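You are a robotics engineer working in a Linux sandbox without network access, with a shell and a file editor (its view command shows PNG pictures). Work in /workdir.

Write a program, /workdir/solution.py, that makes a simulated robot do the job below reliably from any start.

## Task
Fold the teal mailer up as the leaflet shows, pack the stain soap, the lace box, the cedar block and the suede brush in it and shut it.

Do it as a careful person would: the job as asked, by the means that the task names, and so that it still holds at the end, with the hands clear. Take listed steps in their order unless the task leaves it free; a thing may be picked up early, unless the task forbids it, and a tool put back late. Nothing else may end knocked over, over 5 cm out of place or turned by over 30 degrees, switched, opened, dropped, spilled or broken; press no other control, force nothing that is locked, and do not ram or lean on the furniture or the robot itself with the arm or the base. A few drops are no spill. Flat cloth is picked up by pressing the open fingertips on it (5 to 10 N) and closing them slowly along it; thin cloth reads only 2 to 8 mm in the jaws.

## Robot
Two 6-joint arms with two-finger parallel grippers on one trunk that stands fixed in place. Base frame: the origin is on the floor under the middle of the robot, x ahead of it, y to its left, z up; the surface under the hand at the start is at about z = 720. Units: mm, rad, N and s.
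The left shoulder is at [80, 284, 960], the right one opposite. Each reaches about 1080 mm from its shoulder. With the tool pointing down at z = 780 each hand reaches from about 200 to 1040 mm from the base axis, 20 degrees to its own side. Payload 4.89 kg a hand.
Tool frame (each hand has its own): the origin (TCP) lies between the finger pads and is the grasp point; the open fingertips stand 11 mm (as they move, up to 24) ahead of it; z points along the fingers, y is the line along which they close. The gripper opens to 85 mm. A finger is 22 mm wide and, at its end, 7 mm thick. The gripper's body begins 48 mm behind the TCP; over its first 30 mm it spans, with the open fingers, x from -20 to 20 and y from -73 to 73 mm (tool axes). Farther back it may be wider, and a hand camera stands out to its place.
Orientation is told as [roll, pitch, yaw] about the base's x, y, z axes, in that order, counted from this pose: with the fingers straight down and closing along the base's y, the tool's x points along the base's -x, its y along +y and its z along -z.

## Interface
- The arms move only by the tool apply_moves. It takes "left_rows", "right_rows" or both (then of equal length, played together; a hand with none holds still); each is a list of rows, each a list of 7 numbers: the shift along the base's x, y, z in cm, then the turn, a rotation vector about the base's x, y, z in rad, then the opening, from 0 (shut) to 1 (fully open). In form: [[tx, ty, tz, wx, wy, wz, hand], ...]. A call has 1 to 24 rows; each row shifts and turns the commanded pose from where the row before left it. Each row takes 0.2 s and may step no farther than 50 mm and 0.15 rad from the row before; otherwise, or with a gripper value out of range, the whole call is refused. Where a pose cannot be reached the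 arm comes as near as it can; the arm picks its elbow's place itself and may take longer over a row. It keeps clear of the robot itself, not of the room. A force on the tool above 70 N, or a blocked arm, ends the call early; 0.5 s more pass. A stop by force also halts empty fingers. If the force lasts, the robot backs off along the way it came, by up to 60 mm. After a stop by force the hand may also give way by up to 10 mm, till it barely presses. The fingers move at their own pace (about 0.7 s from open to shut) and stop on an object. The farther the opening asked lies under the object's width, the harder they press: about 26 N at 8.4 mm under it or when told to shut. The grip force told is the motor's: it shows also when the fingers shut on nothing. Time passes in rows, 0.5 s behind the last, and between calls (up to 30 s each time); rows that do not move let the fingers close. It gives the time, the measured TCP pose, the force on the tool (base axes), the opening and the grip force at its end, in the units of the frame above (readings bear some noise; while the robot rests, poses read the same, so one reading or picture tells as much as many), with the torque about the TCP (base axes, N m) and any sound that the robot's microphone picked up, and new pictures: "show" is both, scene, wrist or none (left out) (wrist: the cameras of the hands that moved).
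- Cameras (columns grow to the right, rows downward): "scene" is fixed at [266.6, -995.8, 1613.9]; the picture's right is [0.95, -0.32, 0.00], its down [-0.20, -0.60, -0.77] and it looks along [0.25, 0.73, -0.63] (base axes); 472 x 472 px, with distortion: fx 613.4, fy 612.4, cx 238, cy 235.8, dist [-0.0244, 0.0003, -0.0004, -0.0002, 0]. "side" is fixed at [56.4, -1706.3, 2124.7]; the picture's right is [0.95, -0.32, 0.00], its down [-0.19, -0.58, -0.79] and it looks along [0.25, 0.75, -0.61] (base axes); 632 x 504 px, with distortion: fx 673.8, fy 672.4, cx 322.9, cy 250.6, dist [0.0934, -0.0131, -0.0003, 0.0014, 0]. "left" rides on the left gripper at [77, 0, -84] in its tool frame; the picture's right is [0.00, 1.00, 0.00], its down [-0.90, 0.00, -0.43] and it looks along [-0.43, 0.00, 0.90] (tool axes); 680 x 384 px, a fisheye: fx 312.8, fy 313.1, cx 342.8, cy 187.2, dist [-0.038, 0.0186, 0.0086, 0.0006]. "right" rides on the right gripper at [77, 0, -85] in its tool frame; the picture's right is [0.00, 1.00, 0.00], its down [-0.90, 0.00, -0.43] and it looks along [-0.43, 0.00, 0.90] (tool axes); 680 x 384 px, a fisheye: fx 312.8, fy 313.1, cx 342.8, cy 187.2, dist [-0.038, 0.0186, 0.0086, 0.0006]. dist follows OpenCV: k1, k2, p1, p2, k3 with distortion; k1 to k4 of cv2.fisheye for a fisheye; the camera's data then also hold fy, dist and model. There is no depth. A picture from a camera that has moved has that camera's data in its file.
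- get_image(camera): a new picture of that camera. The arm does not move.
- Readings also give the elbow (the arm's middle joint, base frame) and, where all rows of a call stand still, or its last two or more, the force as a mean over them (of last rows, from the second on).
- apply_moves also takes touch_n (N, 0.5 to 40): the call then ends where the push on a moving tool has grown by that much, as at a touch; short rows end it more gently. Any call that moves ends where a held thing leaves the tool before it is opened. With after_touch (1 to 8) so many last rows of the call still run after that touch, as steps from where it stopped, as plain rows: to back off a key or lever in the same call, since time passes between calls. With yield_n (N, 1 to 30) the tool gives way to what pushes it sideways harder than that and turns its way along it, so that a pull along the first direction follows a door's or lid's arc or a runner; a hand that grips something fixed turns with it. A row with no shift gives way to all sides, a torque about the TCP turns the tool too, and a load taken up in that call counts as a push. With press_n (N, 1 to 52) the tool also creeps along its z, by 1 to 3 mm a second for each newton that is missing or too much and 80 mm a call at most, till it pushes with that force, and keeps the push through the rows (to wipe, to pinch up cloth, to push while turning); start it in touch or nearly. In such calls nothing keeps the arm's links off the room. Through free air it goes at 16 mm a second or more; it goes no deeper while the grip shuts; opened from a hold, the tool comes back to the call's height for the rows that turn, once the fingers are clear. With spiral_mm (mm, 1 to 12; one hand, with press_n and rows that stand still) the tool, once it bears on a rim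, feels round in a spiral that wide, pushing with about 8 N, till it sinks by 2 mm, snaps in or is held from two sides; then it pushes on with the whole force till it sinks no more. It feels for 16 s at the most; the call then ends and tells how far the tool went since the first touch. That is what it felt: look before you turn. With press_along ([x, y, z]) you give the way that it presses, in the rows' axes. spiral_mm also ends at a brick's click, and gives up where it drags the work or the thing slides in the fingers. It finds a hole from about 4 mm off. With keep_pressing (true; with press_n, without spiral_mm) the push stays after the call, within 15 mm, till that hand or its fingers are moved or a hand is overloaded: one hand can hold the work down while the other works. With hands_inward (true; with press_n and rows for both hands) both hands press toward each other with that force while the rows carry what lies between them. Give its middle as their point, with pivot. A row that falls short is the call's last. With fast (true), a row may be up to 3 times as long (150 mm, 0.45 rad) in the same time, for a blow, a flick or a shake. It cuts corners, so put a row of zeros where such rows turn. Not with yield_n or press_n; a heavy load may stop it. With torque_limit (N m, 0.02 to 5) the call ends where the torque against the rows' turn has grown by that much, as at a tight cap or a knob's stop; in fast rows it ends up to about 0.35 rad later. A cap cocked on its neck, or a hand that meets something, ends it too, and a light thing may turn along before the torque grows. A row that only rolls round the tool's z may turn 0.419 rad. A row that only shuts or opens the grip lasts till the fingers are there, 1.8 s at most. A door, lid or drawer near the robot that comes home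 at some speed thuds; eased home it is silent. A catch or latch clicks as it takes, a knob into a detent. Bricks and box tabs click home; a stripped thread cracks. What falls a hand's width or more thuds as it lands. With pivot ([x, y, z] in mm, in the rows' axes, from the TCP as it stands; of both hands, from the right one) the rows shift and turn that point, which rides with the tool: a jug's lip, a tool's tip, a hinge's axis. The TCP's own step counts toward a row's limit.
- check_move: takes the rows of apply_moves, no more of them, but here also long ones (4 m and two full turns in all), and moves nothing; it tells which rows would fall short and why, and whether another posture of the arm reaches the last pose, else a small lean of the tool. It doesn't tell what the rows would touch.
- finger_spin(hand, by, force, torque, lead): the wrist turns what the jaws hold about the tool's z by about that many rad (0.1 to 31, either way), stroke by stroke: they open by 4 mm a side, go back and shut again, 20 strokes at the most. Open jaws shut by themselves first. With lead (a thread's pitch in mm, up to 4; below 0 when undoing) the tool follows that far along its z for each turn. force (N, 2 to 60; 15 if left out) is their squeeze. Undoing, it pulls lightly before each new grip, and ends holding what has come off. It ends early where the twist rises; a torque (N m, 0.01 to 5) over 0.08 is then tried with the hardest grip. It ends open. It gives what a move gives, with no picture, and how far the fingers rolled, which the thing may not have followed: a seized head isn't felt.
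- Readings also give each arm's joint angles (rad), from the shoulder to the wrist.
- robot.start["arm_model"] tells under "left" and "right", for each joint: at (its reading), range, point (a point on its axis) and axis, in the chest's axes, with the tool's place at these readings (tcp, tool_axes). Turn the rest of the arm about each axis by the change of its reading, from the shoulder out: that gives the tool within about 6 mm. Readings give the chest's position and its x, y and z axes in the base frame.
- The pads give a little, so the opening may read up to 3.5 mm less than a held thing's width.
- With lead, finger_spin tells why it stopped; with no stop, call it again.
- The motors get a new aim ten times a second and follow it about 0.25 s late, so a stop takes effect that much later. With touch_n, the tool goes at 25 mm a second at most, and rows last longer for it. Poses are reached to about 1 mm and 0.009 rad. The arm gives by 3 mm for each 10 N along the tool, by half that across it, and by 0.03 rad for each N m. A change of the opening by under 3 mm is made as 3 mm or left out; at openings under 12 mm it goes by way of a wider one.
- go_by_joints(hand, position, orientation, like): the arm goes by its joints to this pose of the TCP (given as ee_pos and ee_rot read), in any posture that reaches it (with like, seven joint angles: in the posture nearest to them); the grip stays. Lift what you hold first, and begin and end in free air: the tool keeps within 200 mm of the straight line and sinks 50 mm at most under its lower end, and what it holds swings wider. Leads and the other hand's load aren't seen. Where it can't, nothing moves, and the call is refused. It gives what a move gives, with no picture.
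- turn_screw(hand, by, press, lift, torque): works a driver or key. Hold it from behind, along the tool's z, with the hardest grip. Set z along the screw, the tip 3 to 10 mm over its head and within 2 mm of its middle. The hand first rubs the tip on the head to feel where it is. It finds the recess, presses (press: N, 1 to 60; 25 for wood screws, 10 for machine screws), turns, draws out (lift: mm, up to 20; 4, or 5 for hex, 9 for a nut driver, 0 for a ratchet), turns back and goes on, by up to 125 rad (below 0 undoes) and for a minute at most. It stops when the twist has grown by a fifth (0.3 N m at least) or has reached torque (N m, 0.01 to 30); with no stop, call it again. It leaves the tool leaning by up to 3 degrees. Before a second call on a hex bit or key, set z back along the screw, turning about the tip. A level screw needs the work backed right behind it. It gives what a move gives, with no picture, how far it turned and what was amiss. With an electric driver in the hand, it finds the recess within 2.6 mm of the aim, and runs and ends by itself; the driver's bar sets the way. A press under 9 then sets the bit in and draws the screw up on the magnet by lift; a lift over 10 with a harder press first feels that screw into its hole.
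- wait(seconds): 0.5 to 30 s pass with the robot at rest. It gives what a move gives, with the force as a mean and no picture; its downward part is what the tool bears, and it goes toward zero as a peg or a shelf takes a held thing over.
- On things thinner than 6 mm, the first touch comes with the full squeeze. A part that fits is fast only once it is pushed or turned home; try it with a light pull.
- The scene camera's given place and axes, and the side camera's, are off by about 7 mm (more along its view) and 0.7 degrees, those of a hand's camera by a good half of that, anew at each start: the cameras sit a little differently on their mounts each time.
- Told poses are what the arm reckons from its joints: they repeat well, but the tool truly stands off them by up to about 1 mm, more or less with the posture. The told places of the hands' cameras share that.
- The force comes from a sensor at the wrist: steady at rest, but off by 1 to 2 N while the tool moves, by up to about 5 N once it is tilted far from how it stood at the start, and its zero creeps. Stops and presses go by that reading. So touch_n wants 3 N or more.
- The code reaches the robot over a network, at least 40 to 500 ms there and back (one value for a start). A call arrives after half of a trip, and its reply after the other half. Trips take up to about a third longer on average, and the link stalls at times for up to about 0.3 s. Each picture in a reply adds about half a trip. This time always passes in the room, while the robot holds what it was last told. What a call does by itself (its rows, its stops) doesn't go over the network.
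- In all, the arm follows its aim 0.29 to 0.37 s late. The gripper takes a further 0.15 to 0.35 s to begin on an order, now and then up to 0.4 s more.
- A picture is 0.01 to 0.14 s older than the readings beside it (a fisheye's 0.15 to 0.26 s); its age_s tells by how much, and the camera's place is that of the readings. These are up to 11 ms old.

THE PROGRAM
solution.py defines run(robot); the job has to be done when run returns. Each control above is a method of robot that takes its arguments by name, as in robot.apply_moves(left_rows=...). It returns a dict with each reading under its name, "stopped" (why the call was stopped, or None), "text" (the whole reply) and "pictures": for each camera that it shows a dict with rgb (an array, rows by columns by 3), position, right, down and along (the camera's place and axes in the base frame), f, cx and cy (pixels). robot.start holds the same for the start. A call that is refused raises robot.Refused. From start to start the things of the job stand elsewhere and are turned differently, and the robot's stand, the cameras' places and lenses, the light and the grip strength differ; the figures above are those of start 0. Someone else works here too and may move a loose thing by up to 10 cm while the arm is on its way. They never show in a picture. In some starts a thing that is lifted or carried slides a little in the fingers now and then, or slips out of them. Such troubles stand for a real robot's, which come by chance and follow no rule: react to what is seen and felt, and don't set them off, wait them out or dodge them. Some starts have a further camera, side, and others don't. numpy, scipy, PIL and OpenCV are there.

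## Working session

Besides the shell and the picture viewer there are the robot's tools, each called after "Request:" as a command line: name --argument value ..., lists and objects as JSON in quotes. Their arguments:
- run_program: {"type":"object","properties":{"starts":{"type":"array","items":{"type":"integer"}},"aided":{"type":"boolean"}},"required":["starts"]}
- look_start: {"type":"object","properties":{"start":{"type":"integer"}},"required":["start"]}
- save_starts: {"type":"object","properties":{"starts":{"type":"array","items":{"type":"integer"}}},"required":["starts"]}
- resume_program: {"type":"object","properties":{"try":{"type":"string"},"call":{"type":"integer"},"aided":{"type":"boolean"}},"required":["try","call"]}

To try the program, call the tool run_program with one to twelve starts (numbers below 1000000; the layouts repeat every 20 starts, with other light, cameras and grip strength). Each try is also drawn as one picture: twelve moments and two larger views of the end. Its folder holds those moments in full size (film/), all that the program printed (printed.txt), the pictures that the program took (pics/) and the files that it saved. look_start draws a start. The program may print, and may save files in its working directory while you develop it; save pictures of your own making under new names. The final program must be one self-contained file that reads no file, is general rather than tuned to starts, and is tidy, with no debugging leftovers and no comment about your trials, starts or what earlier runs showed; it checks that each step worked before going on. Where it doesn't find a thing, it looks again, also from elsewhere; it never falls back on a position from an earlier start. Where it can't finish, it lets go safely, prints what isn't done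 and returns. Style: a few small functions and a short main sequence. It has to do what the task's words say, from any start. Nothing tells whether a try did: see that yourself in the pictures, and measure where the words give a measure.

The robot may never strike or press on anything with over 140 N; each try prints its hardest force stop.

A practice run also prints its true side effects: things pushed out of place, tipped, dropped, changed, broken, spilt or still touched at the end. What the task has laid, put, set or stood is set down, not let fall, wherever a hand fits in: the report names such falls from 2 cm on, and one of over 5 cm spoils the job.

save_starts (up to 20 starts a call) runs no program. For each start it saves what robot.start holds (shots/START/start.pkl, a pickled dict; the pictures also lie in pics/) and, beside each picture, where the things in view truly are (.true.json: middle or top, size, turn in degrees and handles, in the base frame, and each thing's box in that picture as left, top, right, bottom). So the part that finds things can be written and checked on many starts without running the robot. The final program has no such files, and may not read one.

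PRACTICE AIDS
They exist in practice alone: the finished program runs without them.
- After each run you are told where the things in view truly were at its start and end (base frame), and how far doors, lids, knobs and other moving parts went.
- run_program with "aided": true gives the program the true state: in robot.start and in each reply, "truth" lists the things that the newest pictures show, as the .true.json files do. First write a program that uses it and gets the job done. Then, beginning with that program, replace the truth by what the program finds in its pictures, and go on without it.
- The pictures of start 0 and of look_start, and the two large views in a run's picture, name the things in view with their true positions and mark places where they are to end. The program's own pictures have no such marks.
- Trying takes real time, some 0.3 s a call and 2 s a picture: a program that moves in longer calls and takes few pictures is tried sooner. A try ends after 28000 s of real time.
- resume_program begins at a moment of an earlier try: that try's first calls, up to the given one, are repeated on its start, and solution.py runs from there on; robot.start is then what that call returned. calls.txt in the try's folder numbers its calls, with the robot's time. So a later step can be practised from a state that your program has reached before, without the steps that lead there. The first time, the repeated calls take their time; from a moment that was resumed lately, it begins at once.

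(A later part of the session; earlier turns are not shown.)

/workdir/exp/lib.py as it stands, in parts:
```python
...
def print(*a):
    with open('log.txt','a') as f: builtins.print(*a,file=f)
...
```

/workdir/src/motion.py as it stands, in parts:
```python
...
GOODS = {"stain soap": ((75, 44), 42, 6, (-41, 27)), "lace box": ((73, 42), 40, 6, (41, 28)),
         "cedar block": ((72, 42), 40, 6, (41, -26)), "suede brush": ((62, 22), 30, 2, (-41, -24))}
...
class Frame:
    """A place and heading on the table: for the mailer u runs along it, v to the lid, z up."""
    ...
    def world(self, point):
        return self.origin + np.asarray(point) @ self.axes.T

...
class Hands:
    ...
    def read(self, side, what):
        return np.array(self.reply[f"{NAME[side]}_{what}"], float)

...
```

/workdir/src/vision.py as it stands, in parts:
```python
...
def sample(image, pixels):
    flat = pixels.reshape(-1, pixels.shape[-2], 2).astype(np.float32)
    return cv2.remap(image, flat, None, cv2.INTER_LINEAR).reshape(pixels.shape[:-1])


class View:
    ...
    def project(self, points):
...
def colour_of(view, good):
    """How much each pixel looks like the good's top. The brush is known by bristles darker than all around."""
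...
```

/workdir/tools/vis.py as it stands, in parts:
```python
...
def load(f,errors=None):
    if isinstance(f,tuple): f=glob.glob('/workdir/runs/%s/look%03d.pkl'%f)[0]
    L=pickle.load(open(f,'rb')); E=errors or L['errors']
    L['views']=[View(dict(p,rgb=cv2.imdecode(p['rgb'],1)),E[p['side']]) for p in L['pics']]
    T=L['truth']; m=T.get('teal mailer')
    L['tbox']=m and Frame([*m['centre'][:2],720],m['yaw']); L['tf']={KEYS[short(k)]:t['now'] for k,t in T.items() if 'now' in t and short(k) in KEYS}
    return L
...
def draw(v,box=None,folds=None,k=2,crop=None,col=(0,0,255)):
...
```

```bash
cd /workdir && cat src/job.py
```

```text
def above(pose, height):
    return pose[0] + height * Z, pose[1], pose[2]


def chain(start, out, *links):
    """The end of a row of panels, each given as (length, fold angle), that lay flat along `out`."""
    angles = np.cumsum([angle for _, angle in links])
    return start + sum(length * polar(out, Z, angle) for (length, _), angle in zip(links, angles))


def between(*keys, count=6):
    """Evenly spread steps from each key to the next."""
    return np.vstack([keys[0]] + [np.linspace(a, b, count + 1)[1:] for a, b in zip(keys, keys[1:])])


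class Bench:
    """The hands, their cameras, and what is known of the mailer and the goods."""

    def __init__(self, robot):
        self.hands, self.attempt = Hands(robot), 0
        self.errors = {side: np.zeros(6) for side in NAME}
        self.box, self.folds, self.goods = None, dict.fromkeys(PANELS, 0), {}
        self.loose = {"front", "back", "lid", "tuck"}

    def view(self, side):
        return View(self.hands.robot.get_image(camera=NAME[side])["pictures"][NAME[side]], self.errors[side])

    def pictures(self, *sides):
        self.hands.wait(0.5)
        return [self.view(side) for side in sides]

    def withdraw(self):
        """Lets go and draws each hand that is low back along its fingers."""
        ways = {}
        for side in NAME:
            (position, axes, asked), gap = self.hands.aim[side], self.hands.pose(side)[2]
            if position[2] < TABLE + 130:
                gap = min(OPEN, gap + 12) if gap > asked + 2.5 else asked
                ways[side] = [(position, axes, gap)] * 2 + [(position - 70 * axes[:, 2] + 15 * Z, axes, gap)]
        with suppress(Failed):
            self.hands.move(ways)

    def lookouts(self, shift=0 * U):
        """Pictures of the mailer from both sides."""
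        x, y, _ = self.box.world(85 * V) - 85 * U
        stand = Frame([max(x, 400), y, TABLE], -90)
        self.withdraw()
        with suppress(Failed):
            self.hands.move({side: [stand.pose(side * 170 * U - 70 * V + 260 * Z + shift, OPEN, side * 65, side * 10 * U)]
                             for side in NAME})
        views = self.pictures(*NAME)
        self.hands.settle(*[side for side in NAME if np.abs(self.hands.pose(side)[1] - self.hands.aim[side][1]).max() > 0.025])
        return views

    def stand_aside(self, side, *ys):
        """Takes an idle hand out of the way of work at these places."""
        y = -side * (max(-side * y for y in ys) + 330)
        self.hands.go(side, Frame([380, y, TABLE], -90).pose(260 * Z, OPEN, side * 65, side * 10 * U))

    def overlook(self, x, y, height):
        """Pictures of the table from high above."""
        self.hands.move({side: [Frame([x, 0, TABLE], -90).pose([side * y, 0, height], OPEN)] for side in NAME})
        return self.pictures(*NAME)

    def survey(self):
        """Finds the flat mailer, the goods and the leaflet, and gauges the cameras on the mailer."""
        views = []
        for place in (430, 230, 420), (540, 260, 380), (380, 170, 480):
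            views += self.overlook(*place)
            self.box, _, fit = locate(views, Frame([500, -70, TABLE], -90), self.folds)
            for good in GOODS:
                others = [place.origin for place in self.goods.values() if place]
                around = (np.mean(others, 0), 240) if others else (np.array([560, 300, BOARD + 17]), 400)
                self.goods[good] = find_good(views, good, *around)
            told(self, 'survey', views, fit)
            if fit > WELL_SEEN and all(self.goods.values()):
                break
        else:
            raise Failed("the mailer and the goods are not all to be seen")
        near = self.lookouts(150 * V - 30 * Z) + self.lookouts()
        box = locate(near, self.box, self.folds)[0]
        unmoved = np.linalg.norm(box.origin - self.box.origin) < 12
        self.box, _, fit = refine(near + views * int(unmoved), box, self.folds, [], list(self.errors.values()))
        told(self, 'gauged', near, fit)
        return leaflet_foot(views + near, self.box), min(good.origin[1] for good in self.goods.values())

    def look(self, *unsure):
        """Finds the mailer anew, and the angles of the creases that are in doubt."""
        views = []
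        for shift in 0 * U, 60 * V + 50 * Z, -40 * V + 90 * Z:
            views += self.lookouts(shift)
            box, folds, fit = locate(views, self.box, self.folds, self.loose, unsure)
            if fit > WELL_SEEN:
                self.box, self.folds = box, folds
                told(self, 'look', views, fit)
                return
        raise Failed("the mailer is not to be seen")

    def fold(self, action, expected, *arguments):
        """Does a step until the creases are seen to stand at about the expected angles."""
        for self.attempt in range(5):
            try:
                action(*arguments)
                self.folds.update(expected)
            except Failed as trouble:
                print(f"{action.__name__}: {trouble}")
                dbg(self, 'FAILED ' + str(trouble)[:70])
            self.look(*expected)
            if all(self.folds[crease] > angle - 12 for crease, angle in expected.items()):
                self.folds.update({crease: angle for crease, angle in expected.items() if crease not in self.loose})
                return
        raise Failed(f"the step '{action.__name__.replace('_', ' ')}' does not work")


class Tray(Bench):
    """The steps that fold the flat mailer into an open tray."""

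    def floor_grip(self, side, u=30, v=-3):
        """A hold on the floor that leaves the other side free."""
        return Frame(self.box.world(side * u * U + v * V), -90).pose(8 * Z, 20, side * 90, side * 27 * U)

    def pin(self, side, pose, newtons):
        """Presses the mailer on the table with the fingertips."""
        hands = self.hands
        hands.go(side, above(pose, 5))
        zero = hands.force(side)
        hands.go(side, above(pose, -0.27 * newtons), step=2.5)
        if not hands.push(side, zero, (-Z, newtons)):
            raise Failed("no hold on the mailer")

    def peel(self, side, grip, hinge, out, length, start, newtons=14, end=55):
        """Butts the shut fingers against the edge of a panel, `start` degrees off the table, and lifts it by friction."""
        hands, box = self.hands, self.box
        outward, start = box.axes @ out, start * (start > 6)

        def finger(reach, height, angle=0):
            tip = hinge * [1, 1, 0] + height * Z + (12 if out[1] else 8) * out + reach * polar(out, Z, angle)
            return box.pose(tip, 0, 0, -2 * out)

        def place(pose):
            return (pose[0] - finger(0, 0)[0]) @ np.c_[outward, Z]

        hands.move({side: [finger(length + 8, 90), finger(length + 8, 4)], -side: [above(grip, 90), above(grip, 6)]})
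        zero, edge = hands.force(side), length * np.cos(np.radians(start))
        on_table = hands.go(side, finger(length + 8, -4), step=1, touch_n=3)
        low = place(hands.aim[side])[1] - 0.7 if on_table else (-3, 0.8)[self.attempt % 2]
        self.pin(-side, grip, 45 if out[1] else 38)
        hands.go(side, finger(length + 8, low), finger(edge - 2, low), step=2.5)
        hands.push(side, zero, (-outward, newtons), *[(-Z, 2.5)] * on_table)
        dbg(self, 'pushed low %.1f' % low)
        if (hands.force(side) - zero) @ outward < newtons / 2:
            raise Failed("the fingers missed the panel's edge")
        if out[1]:
            self.box = Frame(box.origin + (place(hands.pose(side))[0] - edge) * outward, box.yaw)
        reach, low = place(hands.aim[side])
        radius, low = reach / np.cos(np.radians(start)), low - reach * np.tan(np.radians(start))
        feed = 0.6
        for angles in np.array_split(np.linspace(start + 1, end, 36), 3):
            radii = radius - feed * np.linspace(0.4, 1, len(angles))
            hands.go(side, *[finger(r, low, angle) for r, angle in zip(radii, angles)])
            thrust = (hands.force(side) - zero) @ polar(outward, Z, angles[-1])
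            ARC.append('%d:%.0f' % (angles[-1], thrust))
            if thrust < 2:
                raise Failed("the panel slipped off the fingers")
            radius, feed = radii[-1], np.clip(0.2 * (newtons - thrust) + 0.3, -1, 2)
        hands.go(side, finger(length + 3, 0, end - 7), finger(length + 16 + 8 * abs(out[0]), 0, 32), step=15)
        dbg(self, 'peeled')

    def crease(self, side, way, inward):
        """Pushes a wall over as far as it goes and lets the crease set."""
        hands, zero = self.hands, self.hands.force(side)
        hands.go(side, *way)
        over = self.box.axes @ polar(inward, -Z, 47)
        for _ in range(3):
            if (zero - hands.force(side)) @ over < 6.5:
                hands.go(side, hands.shifted(side, 2 * over))
        dbg(self, 'over')
        hands.wait(10)

    def free_hand(self):
        """The hand on whose side the front wall lies, else the left."""
        return RIGHT if np.cos(np.radians(self.box.yaw)) > 0.57 else LEFT

    def front_wall(self):
        hands, side = self.hands, self.free_hand()
        hinge, grip = np.array([side * 21, -61.5, 1.5]), self.floor_grip(-side, -10, 38)

        def finger(point, angle):
            return self.box.pose(point - 11 * V, 0, 0, -min(15, angle / 6) * V)

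        if self.folds["front"] < 22:
            self.peel(side, grip, hinge, -V, 57.5, self.folds["front"])
        else:
            hands.move({side: [finger(hinge - 65 * V + 90 * Z, 0)], -side: [above(grip, 90), above(grip, 6)]})
            self.pin(-side, grip, 45)
        hands.go(side, finger(hinge - 65 * V + 4 * Z, 0))
        self.crease(side, [finger(chain(hinge, -V, (54, a)) - 18 * Z, a) for a in range(25, 86, 10)]
                    + [finger(chain(hinge, -V, (44, a), (3, -90)), a) for a in range(95, 136, 10)], V)
        hands.go(side, *[finger(chain(hinge, -V, (47, a), (3, -90)), a) for a in (120, 100, 80, 60)],
                 finger(hinge - 30 * V + 90 * Z, 0))

    def slide_to(self, x, y):
        """Takes the mailer by its front wall and slides it to a place, with its lid pointing ahead."""
        for tolerance in 15, 15, 25, 40, 60:
            shift, swing = [x, y, TABLE] - self.box.origin, (90 - self.box.yaw) % 360 - 180
            if np.linalg.norm(shift) < tolerance and abs(swing) < tolerance / 3:
                return
            side, yaw = self.free_hand(), 90 if swing > 20 else -90
            frames = [Frame(self.box.origin + part * shift, self.box.yaw + turned * swing)
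                      for part, turned in between((0, 0), (0.6, 0.15), (1, 1), count=3)]

            def pinch(frame, gap):
                return frame.pose(-62 * V + 28 * Z, gap, yaw)

            with suppress(Failed):
                self.stand_aside(-side, self.box.origin[1], y)
                self.hands.go(side, above(pinch(self.box, 50), 90), pinch(self.box, 50), *[pinch(self.box, 0)] * 2)
                self.box = frames[-1]
                self.hands.go(side, *[pinch(frame, 0) for frame in frames], step=20)
            self.hands.go(side, *[self.hands.shifted(side, 0, 40)] * 3)
            self.look()
        raise Failed("the mailer cannot be slid into place")

    def lift_lid(self):
        """Peels the tuck flap off the table and lifts lid and back wall by it."""
        hands, hinge = self.hands, np.array([0, 61.5, 1.5])

        def finger(point, lean=10):
            return self.box.pose(point + 11 * V, 0, 0, lean * V + 10 * U)

        if self.folds["tuck"] < 20:
            self.peel(RIGHT, self.floor_grip(LEFT, 40, 165), hinge + 177.8 * V, V, 50.7, self.folds["tuck"])
            hands.go(LEFT, hands.shifted(LEFT, 90 * Z))
        else:
            hands.go(RIGHT, finger(hinge + 231 * V + 150 * Z))
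        grip = self.flap_grip()
        hands.move({LEFT: [above(grip, 80), above(grip, 6)], RIGHT: [finger(hinge + 231 * V + 4 * Z)]})
        self.pin(LEFT, grip, 35)
        way = []
        for wall, lid, tuck in between((0, 0, 28), (4, 4, 36), (30, 8, 32), (70, 10, 30), (112, 10, 30), count=4):
            edge = chain(hinge, V, (58.2, wall), (119.6, lid), (50.7, tuck))
            way.append(finger(edge - 20 * polar(V, Z, max(90, wall + lid + tuck)), min(25, 10 + wall / 4)))
        hands.go(RIGHT, *way, step=20)
        hands.wait(2)
        dbg(self, 'raised')
        hands.go(RIGHT, finger(hinge - 90 * V + 265 * Z, 20))

    def flap_grip(self):
        """A hold on the flat left side wall, out of the lid's way."""
        return self.box.pose(-178 * U + 7 * Z, OPEN, -90, -22 * U)

    def back_wall(self):
        hands, box, hinge = self.hands, self.box, np.array([20, 61.5, 1.5])

        def finger(point, lean):
            return box.pose(point + 7 * V, 0, 90, lean * V + 10 * U)

        grip = self.flap_grip()
        hands.move({LEFT: [above(grip, 80), above(grip, 6)], RIGHT: [finger(hinge + 215 * V - 20 * U + 255 * Z, 8)]})
        self.pin(LEFT, grip, 35)
        hands.go(RIGHT, finger(hinge + 215 * V - 20 * U + 100 * Z, 8), finger(hinge + 100 * V + 45 * Z, 50))
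        way = [finger(chain(hinge, V, (46, a), (4, -90)) - 5 * V + 3 * Z, 50) for a in range(34, 139, 8)]
        self.crease(RIGHT, way, -V)
        hands.go(RIGHT, *way[:2:-2], finger(hinge + 80 * V + 40 * U + 70 * Z, 45),
                 box.pose(200 * U + 100 * V + 120 * Z, 0, 90, 20 * U))

    def ears(self, side):
        """Turns both ears of a side inwards, then sets the walls that they pressed back upright."""
        hands, box = self.hands, self.box
        out, grip = side * U, self.floor_grip(-side)
        hands.move({side: [box.pose(190 * out - 40 * V + 90 * Z, 0, side * 90, 40 * out)],
                    -side: [above(grip, 90), above(grip, 6)]})
        self.pin(-side, grip, 20)
        for inward in V, -V:
            def finger(angle, radius=40):
                face = polar(out, inward, angle - 90)
                clear = 8 * abs(face @ U) + 7 * abs(face @ V) + 1
                tip = 95 * out - 65 * inward + radius * polar(out, inward, angle) + clear * face
                return box.pose(tip + (11 + 9 * np.sin(np.radians(angle))) * Z, 0, side * 90,
                                40 * out + 28 * max(0, face @ inward) * inward)

            way = [finger(a) for a in range(-15, 166, 15)]
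            hands.go(side, finger(20, 85), finger(-10, 85), *way)
            hands.wait(2)
            hands.go(side, *way[-2:5:-2], finger(55, 60))
        back = (165, 40, 60), (165, 130, 125), (118, 130, 125), *[(118, 66, 130)] * 2, (118, 100, 130), (165, 100, 125)
        front = (165, -105, 60), (80, -100, 42), *[(80, -70, 42)] * 2, (80, -95, 42), (150, -95, 70)
        hands.go(side, *[box.pose([side * u, v, z], 0, side * 90, 55 * out) for u, v, z in back + front])

    def side_wall(self, side):
        """Raises a side wall and rolls its inner half over the ears with one finger of the open hand."""
        hands, box = self.hands, self.box
        out, grip = side * U, self.floor_grip(-side)
        base = 98.3 * out + 1.5 * Z

        def finger(point, gap, outward, risen=1, pad=-out):
            return box.pose(point + risen * (25 * V + Z), gap, 0, outward * out - 24 * risen * V, pad)

        flap = self.folds[side, "top"] + self.folds[side, "inner"]
        lifted = flap + self.folds[side, "outer"]
        if lifted < 25:
            self.peel(side, grip, base + 61.7 * out, out, 58, lifted, 12, 62)
        else:
            hands.move({side: [finger(base + 145 * out + 90 * Z, 0, 10, 0)], -side: [above(grip, 90), above(grip, 6)]})
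            self.pin(-side, grip, 38)
        roll = [finger(82 * out + 92 * Z, 58, 8), finger(66 * out + 88 * Z, 58, 8), finger(55 * out + 78 * Z, 62, 5)]
        for angle, outer in zip(range(0, 76, 15), (114, 110, 104, 103, 103, 103)):
            point = 93 * out + 66 * Z + (42 - angle / 12) * polar(-out, -Z, angle)
            roll.append(finger(point, outer - point @ out, 0))
        if flap < 65:
            way = [finger(base + 142 * out + 3 * Z, 0, 22, 0)]
            keys = (0, 26, 0, 22, 14), (0, 44, 0, 38, 32), (40, 38, 15, 28, 32), (90, 38, 55, 8, 26)
            for wall, top, gap, outward, depth in between(*keys, count=5):
                # The flap's edge has to stay above the shoulder on the finger's back.
                edge = chain(base, out, (58.4, wall), (6.7, top / 5), (54.6, top * 4 / 5))
                shoulder = edge - depth * polar(out, Z, max(90 - outward, wall + top))
                tip = shoulder - 7 * polar(Z, out, outward) + 16 * polar(out, -Z, outward)
                way.append(finger(tip + max(0, 4.5 - tip[2]) * Z, gap, outward, (wall / 90) ** 2))
        else:
            # A flap that is folded over already goes between the fingers, and the outer one raises the wall.
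            keys = (110, 22, OPEN, 45), (48, 30, OPEN, 45), (48, 60, OPEN, 45), (48, 90, OPEN, 40), (48, 90, 58, 27)
            way = [finger(chain(base, out, (radius, wall), (2, -90)), gap, outward, pad=out)
                   for radius, wall, gap, outward in between(*keys, count=3)]
            roll = roll[5:]
        hands.go(side, *way, step=20 if flap > 65 else 45)
        dbg(self, 'raised')
        self.folds.update({(side, "outer"): 90, (side, "top"): 92, (side, "inner"): 88})
        hands.clicks = 0
        hands.go(side, *roll, step=4)
        dbg(self, 'roll')
        self.latch(side)
        self.folds.update(front=90, back=90)
        self.loose -= {"front", "back"}

    def latch(self, side):
        """Bears on the rolled wall with the palm and squeezes it till both tabs click into the floor."""
        hands = self.hands

        def straddle(z, gap=14, v=33, lean=45):
            return self.box.pose([side * 94.5, v, z], gap, 0, -lean * V)

        hands.go(side, *[straddle(31, 14, 25, 24)] * 2, straddle(33, 14, 29, 35), straddle(34), step=8)
        zero = hands.force(side)
        for newtons in 24, 34, 44, 44:
            hands.go(side, straddle(26), straddle(20 - newtons / 3), step=3)
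            hands.push(side, zero, (-Z, newtons))
            dbg(self, 'palm')
            hands.go(side, *[hands.shifted(side, 0, 0)] * 2)
            for _ in range(16):
                if hands.clicks < 2 and (hands.force(side) - zero)[2] < 56:
                    hands.go(side, hands.shifted(side, -1.5 * Z))
            dbg(self, 'seat')
            hands.go(side, *[hands.shifted(side, 0, 14)] * 2, straddle(30))
            if hands.clicks >= 2:
                break
        hands.go(side, straddle(30, 26), straddle(70, 26, 5, 35), straddle(125, 26, -15, 10))
        if hands.clicks < 2:
            raise Failed("the tabs did not click in")
```

```bash
cd /workdir && cat src/lid.py; cat src/dev.py; cat exp/f1.py
```

```text
LID_HINGE = np.array([0, 62.5, 59.7])


def lid_axes(angle):
    """Along the lid and towards its inside, with the lid tipped so far forward from upright."""
    return polar(Z, -V, angle), polar(Z, -V, angle + 90)


class Job(Tray):
    """The steps that ready the lid, fill the tray and shut it."""

    flush = False

    def lid_angle(self):
        return self.folds["back"] + self.folds["lid"] - 90

    def hold_wall(self, side, *other_way):
        """Presses on a side wall's top, outside the lid's path, while the other hand gets ready."""
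        grip = self.box.pose([side * 103, -28, 60], 36, side * 90, side * 20 * U)
        self.hands.move({side: [above(grip, 60), above(grip, 6)], -side: other_way})
        self.pin(side, grip, 35)

    def wing(self, side):
        hands, box, out = self.hands, self.box, side * U
        along, inside = lid_axes(self.lid_angle())
        hinge = LID_HINGE + 87 * out + 30 * along

        def finger(angle, radius=31):
            face = polar(out, inside, angle - 90)
            clear = 7 * abs(face @ U) + 7 * abs(face @ V) + 1
            return box.pose(hinge + radius * polar(out, inside, angle) + clear * face, 0, side * 90,
                            55 * out + 12 * max(0, face @ inside) * inside)

        self.hold_wall(-side, above(finger(40, 100), 40))
        way = [finger(a) for a in np.linspace(-30, 174, 15)]
        hands.go(side, finger(-20, 80), *way)
        dbg(self, 'wing')
        hands.wait(3)
        hands.go(side, *way[-2:6:-2], finger(60, 60), finger(50, 100))

    def tuck_flap(self):
        """Pinches the tuck flap and turns it over while leaning the lid back."""
        hands, box, lid, tuck = self.hands, self.box, self.lid_angle(), self.folds["tuck"]

        def pinch(lid, tuck, gap=0, radius=16):
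            along = lid_axes(lid + tuck)[0]
            tip = LID_HINGE + 119.6 * lid_axes(lid)[0] + radius * along
            position, axes, _ = box.pose(tip, gap, -90, -(lid + tuck) * V)
            swing = turn(box.axes @ np.cross(U, along), 25)
            return box.world(tip) + swing @ (position - box.world(tip)), swing @ axes, gap

        self.hold_wall(RIGHT, above(hands.aim[LEFT], 50), pinch(lid - 3, tuck, OPEN, 90))
        hands.go(LEFT, pinch(lid - 3, tuck, OPEN), pinch(lid - 3, tuck), *[pinch(lid, tuck)] * 2)
        dbg(self, 'tuck pinched')
        hands.go(LEFT, *[pinch(*key) for key in between((lid, tuck), (-20, 75), (-42, 115))], step=15)
        hands.wait(5)
        hands.go(LEFT, *[pinch(*key) for key in between((-42, 115), (-22, 68))], *[pinch(-22, 68, 30)] * 2,
                 pinch(-22, 68, 30, 80), step=15)
        self.folds["lid"] = -18

    def hover(self, good):
        """Brings the open left hand over a good, following it if it has moved."""
        hands, place = self.hands, self.goods[good]
        for height in 150, 70, 45, 45, 45:
            hands.go(LEFT, place.pose((height - 17) * Z, GOODS[good][1] + 22, -90))
            seen = find_good(self.pictures(LEFT), good, place.origin, 125)
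            told_good(self, good, seen, height)
            if not seen:
                raise Failed(f"the {good} is not where it was")
            moved, place = np.linalg.norm(seen.origin - place.origin), seen
            self.goods[good] = place
            if height < 50 and moved < 5:
                return place
        raise Failed(f"the {good} does not lie still")

    def pick(self, good):
        """Grips a good by its long sides. Gives the height of the surface that it lay on."""
        hands, (_, width, clearance, _) = self.hands, GOODS[good]
        place = self.hover(good)
        hands.go(LEFT, place.pose(8 * Z, width + 22, -90))
        hands.go(LEFT, place.pose(-30 * Z, width + 22, -90), step=2, touch_n=4)
        position, axes, gap = hands.aim[LEFT]
        surface = position[2] - finger_reach(gap)
        dbg(self, 'surface %.1f' % surface)
        if surface > BOARD + 6:
            raise Failed(f"there is no room for the fingers beside the {good}")
        position = np.array([*position[:2], surface + clearance + finger_reach(width)])
        hands.go(LEFT, (position, axes, gap), *[(position, axes, width - 7)] * 4)
        hands.go(LEFT, hands.shifted(LEFT, 25 * Z))
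        dbg(self, 'lifted')

    def holds(self, good):
        return self.hands.pose(LEFT)[2] > GOODS[good][1] - 5

    def set_down(self, good, pose, depth):
        """Lowers the held good from a pose until it bears, and opens."""
        hands = self.hands
        hands.go(LEFT, pose)
        touched = hands.go(LEFT, above(pose, -depth), step=1, touch_n=3)
        dbg(self, 'down %d' % touched)
        hands.go(LEFT, *[hands.shifted(LEFT, Z, GOODS[good][1] + 6)] * 4)

    def put_back(self, good):
        """Returns a good that is still held to where it lay."""
        hands, place, gap = self.hands, self.goods[good], GOODS[good][1] - 7
        hands.go(LEFT, hands.shifted(LEFT, (TABLE + 110 - hands.aim[LEFT][0][2]) * Z), place.pose(70 * Z, gap, -90))
        self.set_down(good, place.pose(5 * Z, gap, -90), 35)

    def follow(self):
        """Lets the idle right hand's camera tell whether the mailer has been moved."""
        views = self.pictures(RIGHT)
        box, _, fit = locate(views, self.box, self.folds, self.loose)
        dbg(self, 'follow n=%d %s' % (fit, self.box.local(box.origin)[:2]))
        if fit > WELL_SEEN and np.linalg.norm(box.origin - self.box.origin) > 12:
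            self.box = box

    def deliver(self, good):
        """Carries the held good over the left wall and sets it down in its place."""
        hands, (_, width, clearance, (u, v)) = self.hands, GOODS[good]
        lean, grip = -20 if v > 0 else 12, width - 7

        def upright(*tip, gap=grip):
            return self.box.pose(tip, gap, -90)

        def tilted(z, gap=grip):
            up = polar(Z, V, lean)
            base = np.array([u - slid, v + (v > 0) * (4 - z / 4), 3 + z + width / 2 * abs(up[1])])
            return *self.box.pose(base + clearance * up, width, -90, lean * V)[:2], gap

        def carry(*poses):
            hands.go(LEFT, *poses, step=30)
            if not self.holds(good):
                self.goods[good] = Frame([*hands.last_stop[LEFT][0][:2], TABLE + 17], self.box.yaw)
                raise Failed(f"the {good} slipped out of the fingers")

        carry(upright(-175, -40, 42))
        top = Frame(self.box.world([-175, -40, 59 - clearance]), self.box.yaw)
        slid = np.clip(slid_by(*self.pictures(LEFT), good, top), -20, 20)
        dbg(self, 'slid %.1f' % slid)
        self.follow()
        carry(upright(-175, -40, 42), upright(-160, -40, 85), upright(u - slid, -30, 85), tilted(45))
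        self.set_down(good, tilted(14), 17)
        self.goods[good] = Frame(self.box.world([u, v, 20]), self.box.yaw)
        hands.go(LEFT, tilted(45, width + 6), upright(u, -30, 85, gap=width + 6))

    def bearing(self, good):
        """Where a good lies from the middle of the mailer, and how it is turned against it."""
        place = self.goods[good]
        return self.box.local(place.origin)[:2], (place.yaw - self.box.yaw + 90) % 180 - 90

    def inside(self, good):
        return all(abs(self.bearing(good)[0]) < [92, 62])

    def in_place(self, good):
        """Whether a good leaves room for the flaps and for the other goods."""
        (middle, twist), (_, width, _, slot) = self.bearing(good), GOODS[good]
        return all(abs(middle - slot) + abs(turn(Z, twist)[:2, :2]) @ [37, width / 2] < [46, 29])

    def shove(self, good):
        """Draws a good that lies astray in the mailer to its place, with the fingertips on its top."""
        hands, ((u, v), twist) = self.hands, self.bearing(good)
        twist = np.clip(twist / 2, -20, 20)

        def finger(u, v, z, yaw):
            return self.box.pose([u, v, z], 0, yaw - 90, np.interp(v, (-30, 27), (10, -20)) * V - 6 * U)

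        self.hold_wall(RIGHT, finger(-20, -30, 140, 0), finger(u, -30, 85, twist), finger(u, v - 5 * (v > 0), 50, twist))
        if hands.go(LEFT, finger(u, v, 12, twist), step=2, touch_n=4):
            shift = finger(*GOODS[good][3], 0, -twist)[0] - finger(u, v, 0, twist)[0]
            dbg(self, 'on top')
            hands.go(LEFT, hands.aim[LEFT], hands.aim[LEFT], (hands.aim[LEFT][0] + shift, *finger(*GOODS[good][3], 0, -twist)[1:]),
                     step=5, press_n=8)
            dbg(self, 'shoved')
            hands.settle(LEFT)
        hands.go(LEFT, hands.shifted(LEFT, 25 * Z), finger(-20, -30, 100, 0))
        self.withdraw()

    def seek(self, good):
        """Looks for a good in the mailer and, unless it is known to be there, where it was last and all over the table."""
        last = np.array([*self.goods[good].origin[:2], TABLE + 20])
        searches = [(self.box.pose([u, -40, 140], OPEN, -90, -10 * V), self.box.world(20 * Z), 100) for u in (-10, 40)]
        if any(abs(self.bearing(good)[0]) > 55):
            searches += [(Frame(spot, -90).pose(height * Z, OPEN), last, half) for spot, height, half in (
                (last - 30 * U, 250, 160), ([430, 230, TABLE], 380, 400), ([540, 330, TABLE], 380, 400))]
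        for pose, *area in searches:
            self.hands.go(LEFT, pose)
            seen = find_good(self.pictures(LEFT), good, *area)
            told_good(self, good, seen, 0)
            if seen:
                self.goods[good] = seen
                return

    def pack(self, good):
        hands = self.hands
        for _ in range(6):
            ready = self.box.pose([-200, -60, 170], OPEN, -90)
            try:
                if self.inside(good):
                    self.shove(good)
                else:
                    self.stand_aside(RIGHT, self.box.origin[1])
                    hands.go(LEFT, ready)
                    self.pick(good)
                    self.deliver(good)
            except Failed as trouble:
                print(f"pack: {trouble}")
                dbg(self, 'FAILED ' + str(trouble)[:70])
                if self.holds(good) and hands.aim[LEFT][2] < GOODS[good][1]:
                    self.put_back(good)
                self.withdraw()
                hands.go(LEFT, ready)
            self.seek(good)
            if self.in_place(good):
                return
        if not self.inside(good):
            raise Failed(f"the {good} cannot be packed")

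    def shut_lid(self):
        """Guides the lid down with one finger on its top and one on the tuck flap, then presses it home."""
        hands, box, start = self.hands, self.box, self.lid_angle()

        def behind(lid, lean):
            edge = LID_HINGE + 119.6 * lid_axes(lid)[0] - 15 * U
            return box.pose(edge + 2 * V - 24 * lid_axes(max(lid, -lean))[0], OPEN, -90, lean * V, V)

        def corner(lid, tuck, front):
            along, inside = lid_axes(lid)
            down, within = lid_axes(lid + tuck)
            edge = LID_HINGE + 119.6 * along - 15 * U
            rear, fore = edge - 35 * along - 1.5 * inside, edge + front * down - 1.5 * within
            across = rear - fore
            return box.pose((rear + fore) / 2, np.linalg.norm(across), -90, -np.degrees(np.arctan2(across[2], across[1])) * V)

        def top(z):
            return box.pose([-15, -35, z], 50, -90, pad=V)

        self.hold_wall(RIGHT, above(hands.aim[LEFT], 50), above(behind(start, 5), 130))
        hands.go(LEFT, above(behind(start - 10, 5), 70), behind(start - 10, 5),
                 *[behind(a, np.interp(a, (-20, 10, 38), (5, 12, 22))) for a in np.linspace(start, 38, 9)],
                 corner(48, 40, 40), step=20)
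        dbg(self, 'lid 48')
        keys = (49, 60, 39), (50, 80, 38), (52, 100, 34), *[(a, 118, 28) for a in (55, 60, 65, 70)], (75, 110, 22)
        hands.go(LEFT, *[corner(*key) for key in keys], top(88), top(88), top(66), step=5)
        hands.push(LEFT, hands.force(LEFT), (-Z, 15))
        dbg(self, 'home')
        self.flush = hands.pose(LEFT)[0][2] < top(60)[0][2]
        self.folds["tuck"] = 90
        hands.go(LEFT, top(160))


def run(robot):
    job = Job(robot)
    try:
        leaflet, goods = job.survey()
        job.fold(job.front_wall, {"front": 80})
        job.slide_to(np.clip(leaflet - 345, 295, 540), min(goods - 300, -80))
        job.fold(job.lift_lid, {"back": 50, "tuck": 23})
        job.fold(job.back_wall, {"back": 80})
        job.slide_to(np.clip(leaflet - 230, 470, 540), min(goods - 370, -80))
        for side in RIGHT, LEFT:
            job.fold(job.ears, {(side, "front ear"): 89, (side, "back ear"): 89}, side)
        for side in LEFT, RIGHT:
            job.fold(job.side_wall, {(side, "outer"): 90, (side, "inner"): 88}, side)
        for side in RIGHT, LEFT:
            job.fold(job.wing, {(side, "wing"): 94}, side)
        job.fold(job.tuck_flap, {"tuck": 66})
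        for good in GOODS:
            job.pack(good)
        job.look()
        job.fold(job.shut_lid, {"lid": 90})
        if not job.flush:
            raise Failed("something keeps the lid from going home")
        print("The mailer is folded, packed and shut.")
    except (Failed, robot.Refused) as trouble:
        print(f"Not finished: {trouble}.")
        with suppress(Failed, robot.Refused):
            job.withdraw()


import builtins, json as _json
np.set_printoptions(precision=1, suppress=True, linewidth=200)
TRUTH = {}; ARC = []; LOCAL = False; VIEWS = {}; DBG = {}; ONLY = (); LOOKS = []; PICS = []
def log(*a):
    if LOCAL: builtins.print(*a)
    else:
        with open('log.txt', 'a') as f: builtins.print(*a, file=f)
def short(k):
    k = k.replace('teal mailer ', '')
    return ''.join(w[0] for w in k.split()).upper() if k != 'lid' else 'LID'
KEYS = {'FW': 'front', 'BW': 'back', 'LID': 'lid', 'TF': 'tuck'}
for _s, _c in ((-1, 'L'), (1, 'R')):
    KEYS.update({_c + a: (_s, b) for a, b in (('FE', 'front ear'), ('BE', 'back ear'), ('LW', 'wing'), ('OW', 'outer'), ('WT', 'top'), ('IW', 'inner'))})
FRESH = {}
def _view(self, side):
    r = self.hands.robot.get_image(camera=NAME[side]); T = {t['name']: t for t in r.get('truth') or []}
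    FRESH.update(T); TRUTH.update(T); v = View(r['pictures'][NAME[side]], self.errors[side]); v.side = side
    return v
Bench.view = _view
def dbg(job, tag, cams=()):
    h = job.hands; T = {t['name']: t for t in h.reply.get('truth') or []} if LOCAL else {}
    if not LOCAL:
        for c in cams or DBG.get(tag.split()[0], ()):
            T.update({t['name']: t for t in h.robot.get_image(camera=c).get('truth') or []})
    TRUTH.update(T); b = job.box; s = '  %-10s t=%.0f' % (tag, h.reply['time'])
    for side in NAME:
        p, R, g = h.pose(side); s += ' |%s %s F%s g%.0f' % (NAME[side][0], b.local(p + R[:, 2] * finger_reach(g)).round().astype(int), (h.force(side) @ b.axes).round().astype(int), g)
    if 'teal mailer' in T:
        m = T['teal mailer']; s += ' |box %s %.1f' % (b.local(m['centre'])[:2], (m['yaw'] - b.yaw + 180) % 360 - 180)
    s += ' ' + ' '.join('%s=%.0f' % (short(k), t['now']) for k, t in sorted(T.items()) if 'now' in t and abs(t['now']) > 1 and short(k) in ONLY)
    if 'click' in h.reply['text']: s += ' CLICK'
    log(s, *ARC); ARC.clear()
    if LOCAL:
        h.robot.tag = tag
        for v in VIEWS.get(tag, ()): h.robot.snap(tag, *v)
def keep(job, tag, views, **more):
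    if LOCAL: return
    import pickle
    pics = [dict(v.camera, rgb=cv2.imencode('.png', v.camera['rgb'])[1], side=v.side) for v in views]
    n = len(LOOKS); LOOKS.append(tag)
    pickle.dump(dict(tag=tag, pics=pics, errors=job.errors, truth=dict(FRESH), box=(job.box.origin, job.box.yaw), folds=job.folds, t=job.hands.reply['time'], **more), open('look%03d.pkl' % n, 'wb'))
PRIOR = {}
_locate = locate
def locate(views, box, folds, loose=(), unsure=()):
    PRIOR.update(prior=(box.origin, box.yaw, dict(folds), unsure), loose=set(loose)); return _locate(views, box, folds, loose, unsure)
def told(job, tag, views, fit):
    b = job.box; h = job.hands; s = '%s#%d t=%.0f n=%d at %s %.0f' % (tag, len(LOOKS), h.reply['time'], fit, b.origin[:2].round().astype(int), b.yaw)
    if 'teal mailer' in FRESH:
        m = FRESH['teal mailer']; s += ' err %s %.1f' % (b.local(m['centre'])[:2], (m['yaw'] - b.yaw + 180) % 360 - 180)
    if tag == 'look':
        s += ' moved %s' % (b.local(PRIOR['prior'][0])[:2] * -1).round().astype(int)
        true = {KEYS[short(k)]: t['now'] for k, t in FRESH.items() if 'now' in t and short(k) in KEYS}
        for c, k in KEYS.items():
            if k in PRIOR['prior'][3] or k in true and abs(true[k] - job.folds[k]) > 5: s += ' %s=%.0f/%s' % (c, job.folds[k], '%.0f' % true[k] if k in true else '?')
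    if tag == 'survey': s += ' ' + ' '.join('%s%s' % (g[:2], f and g in FRESH and (f.origin - FRESH[g]['centre'])[:2].round().astype(int)) for g, f in job.goods.items())
    if tag == 'gauged': s += ' cams %s %s foot %.0f/%s' % (job.errors[-1], job.errors[1], leaflet_foot(views, b), TRUTH['leaflet']['centre'][0] - 96 if 'leaflet' in TRUTH else '?')
    drift = max(np.linalg.norm(h.pose(k)[0] - h.aim[k][0]) for k in NAME)
    if drift > 2: s += ' DRIFT %.1f' % drift
    log(s); keep(job, tag, views, **PRIOR); FRESH.clear()
LAST = []
_find = find_good
def find_good(views, good, centre, half):
    LAST[:] = views, centre, half; return _find(views, good, centre, half)
def told_good(job, good, seen, height):
    s = '  %s#%d h=%d ' % (good[:5], len(LOOKS), height)
    if seen:
        s += 'sc %.0f at %s %.0f' % (SEEN[good], job.box.local(seen.origin)[:2].round().astype(int), (seen.yaw - job.box.yaw + 90) % 180 - 90)
        if good in FRESH: s += ' err %s %.0f z%.0f' % ((seen.origin - FRESH[good]['centre'])[:2], (seen.yaw - FRESH[good]['yaw'] + 90) % 180 - 90, FRESH[good]['centre'][2])
    else: s += 'NOT SEEN %s' % FRESH.get(good, {}).get('centre')
    log(s); keep(job, 'good', LAST[0], good=good, centre=LAST[1], half=LAST[2]); FRESH.clear()
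def note(r):
    if r['stopped'] and 'as was asked' not in r['stopped']: log('   STOP t=%.0f' % r['time'], r['stopped'][:90])
    for l in r['text'].split('\n'):
        if l and 'joints allow' not in l and 'stops so far' not in l and not re.match(r'(time|left_|right_|chest|stopped|truth|pictures?)', l): log('   NOTE t=%.0f' % r['time'], l[:200])
ONLY=('LIW','LOW','LWT','RIW','ROW','RWT')
DBG={'raised':('right','left')}
```

```bash
cd /workdir && cat tools/g4.py; echo ------; cat tools/g5.py; echo ------; cat tools/vis.py; echo -----; cat lg; ls runs | tail -20
```

```text
exec(open('/workdir/tools/vis.py').read())
R={}
for f in sorted(glob.glob('runs/%s/look*.pkl'%sys.argv[1])):
    L=pickle.load(open(f,'rb'))
    if L['tag'] not in('good','survey'): continue
    L=load(f); n=f[5:-4].replace('/look',' ')
    for g in ([L['good']] if L['tag']=='good' else GOODS):
        c,h=(L['centre'],L['half']) if L['tag']=='good' else (np.array([560,300,746]),400)
        if h==140: h=125
        t=time.time(); F=find_good(L['views'],g,c,h); T=L['truth'].get(g)
        there=T and np.linalg.norm(np.array(T['centre'][:2])-c[:2])<h
        e=F and T and np.r_[F.local(T['centre'])[:2],(F.yaw-T['yaw']+90)%180-90]
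        if there and F and abs(e).max()<12: R.setdefault((g,h),[]).append([SEEN[g],*e])
        else: print(n,g,h,'there' if there else 'absent','%.0f'%SEEN[g],e,'%.1fs'%(time.time()-t))
for k,a in sorted(R.items()):
    a=np.array(a); print(k,len(a),'score',np.percentile(a[:,0],[0,50]),'mean',a[:,1:].mean(0),'max',abs(a[:,1:]).max(0))
------
exec(open('/workdir/tools/vis.py').read())
for f in sorted(glob.glob('runs/%s/look*.pkl'%sys.argv[1])):
    L=pickle.load(open(f,'rb'))
    if L['tag']!='good' or L['half']!=110: continue
    L=load(f); s=f[5:-4]; b=Frame(*L['box'])
    for g in GOODS:
        F=find_good(L['views'],g,L['centre'],100); T=L['truth'].get(g); there=T and np.linalg.norm(np.array(T['centre'][:2])-L['centre'][:2])<100
        s+=' | %s %.0f'%('IN ' if there else 'out',SEEN[g])+(' %s'%b.local(F.origin)[:2].round() if F and not there else '')
    print(s)
------
import sys,pickle,glob,time
exec(open('/workdir/src/motion.py').read()+open('/workdir/src/vision.py').read())
np.set_printoptions(precision=1,suppress=True,linewidth=200)
def short(k):
    k=k.replace('teal mailer ',''); return ''.join(w[0] for w in k.split()).upper() if k!='lid' else 'LID'
KEYS={'FW':'front','BW':'back','LID':'lid','TF':'tuck'}
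for _s,_c in((-1,'L'),(1,'R')): KEYS.update({_c+a:(_s,b) for a,b in(('FE','front ear'),('BE','back ear'),('LW','wing'),('OW','outer'),('WT','top'),('IW','inner'))})
def load(f,errors=None):
    if isinstance(f,tuple): f=glob.glob('/workdir/runs/%s/look%03d.pkl'%f)[0]
    L=pickle.load(open(f,'rb')); E=errors or L['errors']
    L['views']=[View(dict(p,rgb=cv2.imdecode(p['rgb'],1)),E[p['side']]) for p in L['pics']]
    T=L['truth']; m=T.get('teal mailer')
    L['tbox']=m and Frame([*m['centre'][:2],720],m['yaw']); L['tf']={KEYS[short(k)]:t['now'] for k,t in T.items() if 'now' in t and short(k) in KEYS}
    return L
def err(b,t): return np.r_[b.local(t.origin)[:2],(t.yaw-b.yaw+180)%360-180]
def draw(v,box=None,folds=None,k=2,crop=None,col=(0,0,255)):
    im=cv2.resize(v.camera['rgb'][...,::-1],None,fx=k,fy=k,interpolation=cv2.INTER_CUBIC)
    if box:
        P=outlines(box,folds); F=v.faces(P)
        for f in F:
            for p in f: cv2.circle(im,tuple(np.round((p+.5)*k-.5).astype(int)),0,col,-1)
        _,S,_=v.edges(P,3)
        for p in S: cv2.circle(im,tuple(np.round((p+.5)*k-.5).astype(int)),1,(0,255,255),-1)
    return im if crop is None else im[crop[1]*k:crop[3]*k,crop[0]*k:crop[2]*k]
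-----
#!/bin/bash
N=${1:-$(ls /workdir/runs | tail -1 | cut -c1-3)}
for D in /workdir/runs/${N}_start${2:-*}; do echo "== $(basename $D)"; cat $(find $D -name log.txt) | grep -v 'held thing' | grep -E "${G:-.}" | sed 's/\[ */[/g; s/  */ /g; s/\. / /g; s/\.\]/]/g' | cut -c1-${W:-200}; tail -1 $D/printed.txt | cut -c1-200; done
037_start14
038_start14
039_start0
039_start11
039_start16
039_start18
039_start2
039_start4
039_start7
039_start9
040_start11
040_start16
040_start2
040_start36
040_start6
040_start7
041_start16
041_start2
042_start0
043_start18
```

```bash
cd /workdir && nproc && (time python3 tools/g4.py '04*') 2>&1 | tail -50
```

```text
2
040_start16 000 cedar block 400 there 64 [-19.2  17.   12. ] 0.3s
040_start16 000 suede brush 400 there 63 [-22.1  11.1  -3. ] 0.2s
040_start36 000 suede brush 400 there 73 [-18.1   9.1  -3. ] 0.2s
040_start6 000 stain soap 400 there 47 [  74. -184.  -19.] 0.2s
041_start16 000 cedar block 400 there 65 [-20.3  16.5   9. ] 0.2s
041_start16 000 suede brush 400 there 63 [-22.1  11.1  -3. ] 0.2s
('cedar block', 100) 1 score [88. 88.] mean [1.  1.3 0. ] max [1.  1.3 0. ]
('cedar block', 400) 6 score [74.5 86.5] mean [-0.6  2.8 -0.2] max [8.7 6.2 1. ]
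('lace box', 400) 8 score [82.5 90.9] mean [ 0.7  1.8 -0.5] max [ 8.8 10.   3. ]
('stain soap', 400) 7 score [84.9 88.4] mean [ 0.5 -1.5  0.9] max [10.9  8.3  5. ]
('suede brush', 100) 1 score [39.7 39.7] mean [3.5 4.  7. ] max [3.5 4.  7. ]
('suede brush', 125) 3 score [62.5 74.3] mean [ 2.   0.4 -1. ] max [2.9 1.  3. ]
('suede brush', 400) 5 score [77.1 79.8] mean [ 1.8  3.9 -0.8] max [ 6.8 10.   4. ]

real	0m8.645s
user	0m9.710s
sys	0m1.239s
```

```bash
cd /workdir && cat > tools/v3.py <<'E'
exec(open('/workdir/tools/vis.py').read())
L=load(('040_start6',0)); print({g:L['truth'].get(g,{}).get('centre') for g in GOODS})
ims=[]
for v in L['views']:
    im=draw(v,k=1); m=np.uint8(255*colour_of(v,'stain soap'))
    ims.append(np.hstack([im,cv2.cvtColor(m,cv2.COLOR_GRAY2BGR)]))
cv2.imwrite('/tmp/a.png',np.vstack(ims))
E
python3 tools/v3.py; G='survey' ./lg 040 6
```

```text
{'stain soap': [678.0, 164.0, 738.0], 'lace box': [649.0, 233.0, 737.0], 'cedar block': [636.0, 306.0, 737.0], 'suede brush': [608.0, 375.0, 737.0]}
== 040_start6
survey#0 t=3 n=210 at [640 -178] -93 err [-1.9 1.2] -0.1 st[-74 184] la[-7 -2] ce[-8 -2] su[1 -9]
```

View /tmp/a.png

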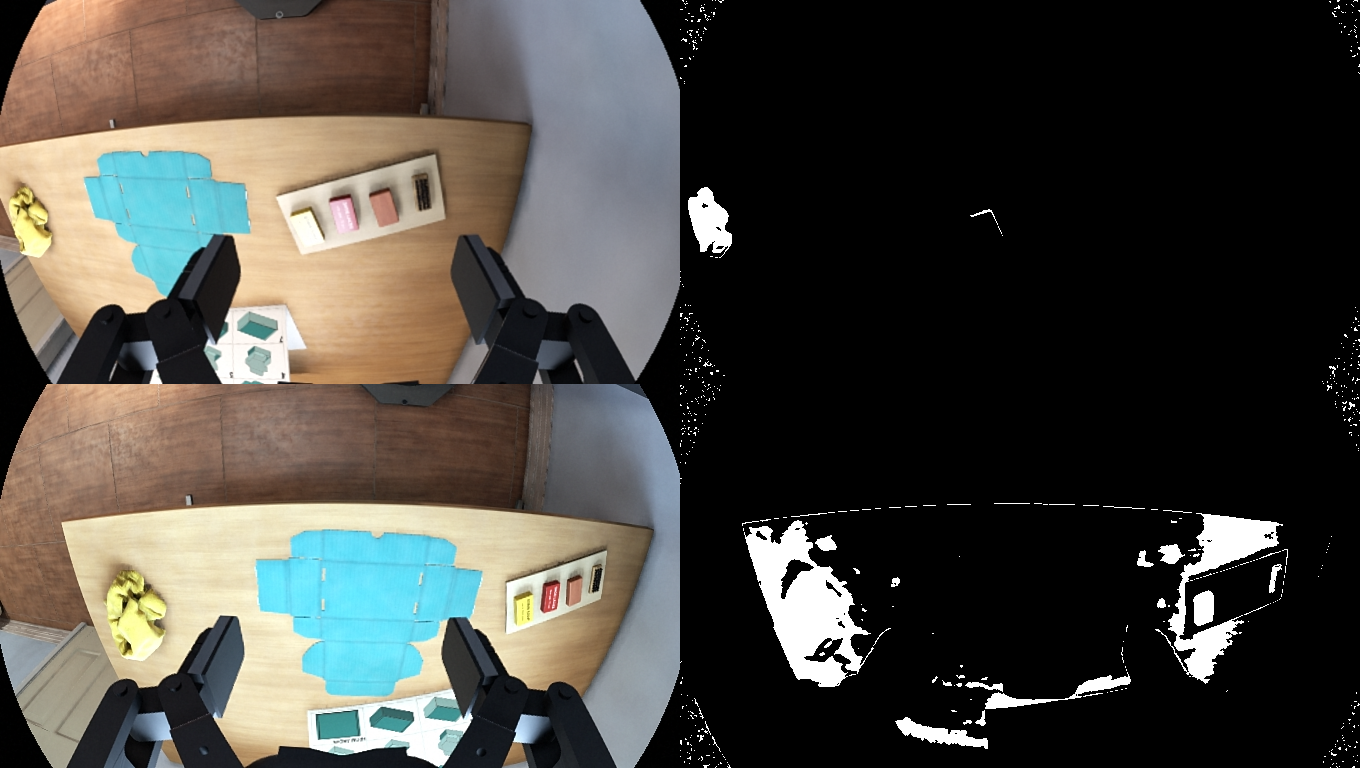

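```bash
cd /workdir && cat > tools/v3.py <<'E'
exec(open('/workdir/tools/vis.py').read())
rows=[]
for f in sorted(glob.glob('runs/0[34]*/look*.pkl')):
    L=pickle.load(open(f,'rb'))
    if not(L['tag']=='survey' or L['tag']=='good' and L['good']=='stain soap') or 'stain soap' not in L['truth']: continue
    L=load(f); T=L['truth']['stain soap']; F=Frame(np.array(T['centre'])+[0,0,9],T['yaw'])
    for v in L['views']:
        g=np.array([[u,w,0] for u in range(-30,31,5) for w in range(-16,17,4)],float)
        px=v.project(F.world(g))[None]
        ring=np.array([[u,w,-17] for u in(-52,52) for w in range(-16,17,4)],float); pr=v.project(F.world(ring))[None]
        raw=[np.median(sample(np.float32(v.camera['rgb'][...,c]),px)) for c in range(3)]
        s=lambda p:[np.median(sample(x,p)) for x in(v.hue,v.saturation*100,v.value*100)]
        a=s(px)
        if a[1]<42 or a[0]<47: print(f[5:-4],L['tag'],v.side,np.round(raw),np.round(a),'board',np.round(s(pr)))
E
python3 tools/v3.py; ./lg 040 6 | tail -5
```

```text
survey#0 t=3 n=210 at [640 -178] -93 err [-1.9 1.2] -0.1 st[-74 184] la[-7 -2] ce[-8 -2] su[1 -9]
gauged#1 t=14 n=257 at [640 -177] -93 err [-1.1 1.3] -0.3 cams [-3.3 4.2 5.3 0.2 0.1 -0 ] [1.1 3.9 -3 0.4 -0.1 -0.3] foot 963/?
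 pushed low -1.0 t=43 |l [-21 -118 0] F[-3 -21 3] g0 |r [-8 44 6] F[3 2 40] g20 
 peeled t=51 |l [-21 -150 40] F[1 0 0] g0 |r [-7 33 6] F[6 4 42] g21 55:1
look#2 t=58 n=277 at [652 -181] -94 err [-1.2 1.2] -0.3 moved [4 -1] FW=3/3Traceback (most recent call last):
  File "/workdir/tools/v3.py", line 14, in <module>
    if a[1]<42 or a[0]<47: print(f[5:-4],L['tag'],v.side,np.round(raw),np.round(a),'board',np.round(s(pr)))
                                                  ^^^^^^
AttributeError: 'View' object has no attribute 'side'
```

```bash
cd /workdir && sed -i 's/L\[.tag.\],v.side,/L["tag"],L["views"].index(v),/' tools/v3.py && python3 tools/v3.py
```

```text
035_start15/look000 survey 0 [207. 203. 136.] [48. 37. 88.] board [37. 18. 85.]
035_start15/look000 survey 1 [199. 194.  97.] [47. 63. 67.] board [35. 35. 71.]
035_start4/look000 survey 0 [190. 186. 133.] [49. 37. 88.] board [37. 19. 79.]
035_start6/look000 survey 0 [241. 237. 218.] [61. 14. 99.] board [49. 17. 86.]
038_start14/look008 good 0 [132. 116.  40.] [46. 73. 49.] board [180.  64.  17.]
039_start16/look000 survey 1 [174. 157.  74.] [46. 64. 57.] board [36. 38. 51.]
039_start16/look017 good 0 [194. 166.  74.] [47. 57. 86.] board [31. 22. 79.]
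039_start16/look018 good 0 [189. 159.  91.] [47. 46. 93.] board [38. 22. 90.]
039_start18/look017 good 0 [124. 106.  34.] [46. 74. 46.] board [178.  71.   9.]
039_start4/look000 survey 0 [199. 196. 139.] [49. 37. 89.] board [38. 19. 77.]
040_start16/look000 survey 1 [174. 158.  74.] [46. 64. 57.] board [36. 38. 51.]
040_start36/look000 survey 1 [189. 179.  90.] [46. 66. 57.] board [37. 38. 55.]
040_start6/look000 survey 0 [255. 255. 246.] [69. 10. 94.] board [49. 16. 87.]
041_start16/look000 survey 1 [174. 157.  74.] [46. 64. 57.] board [36. 38. 51.]
```

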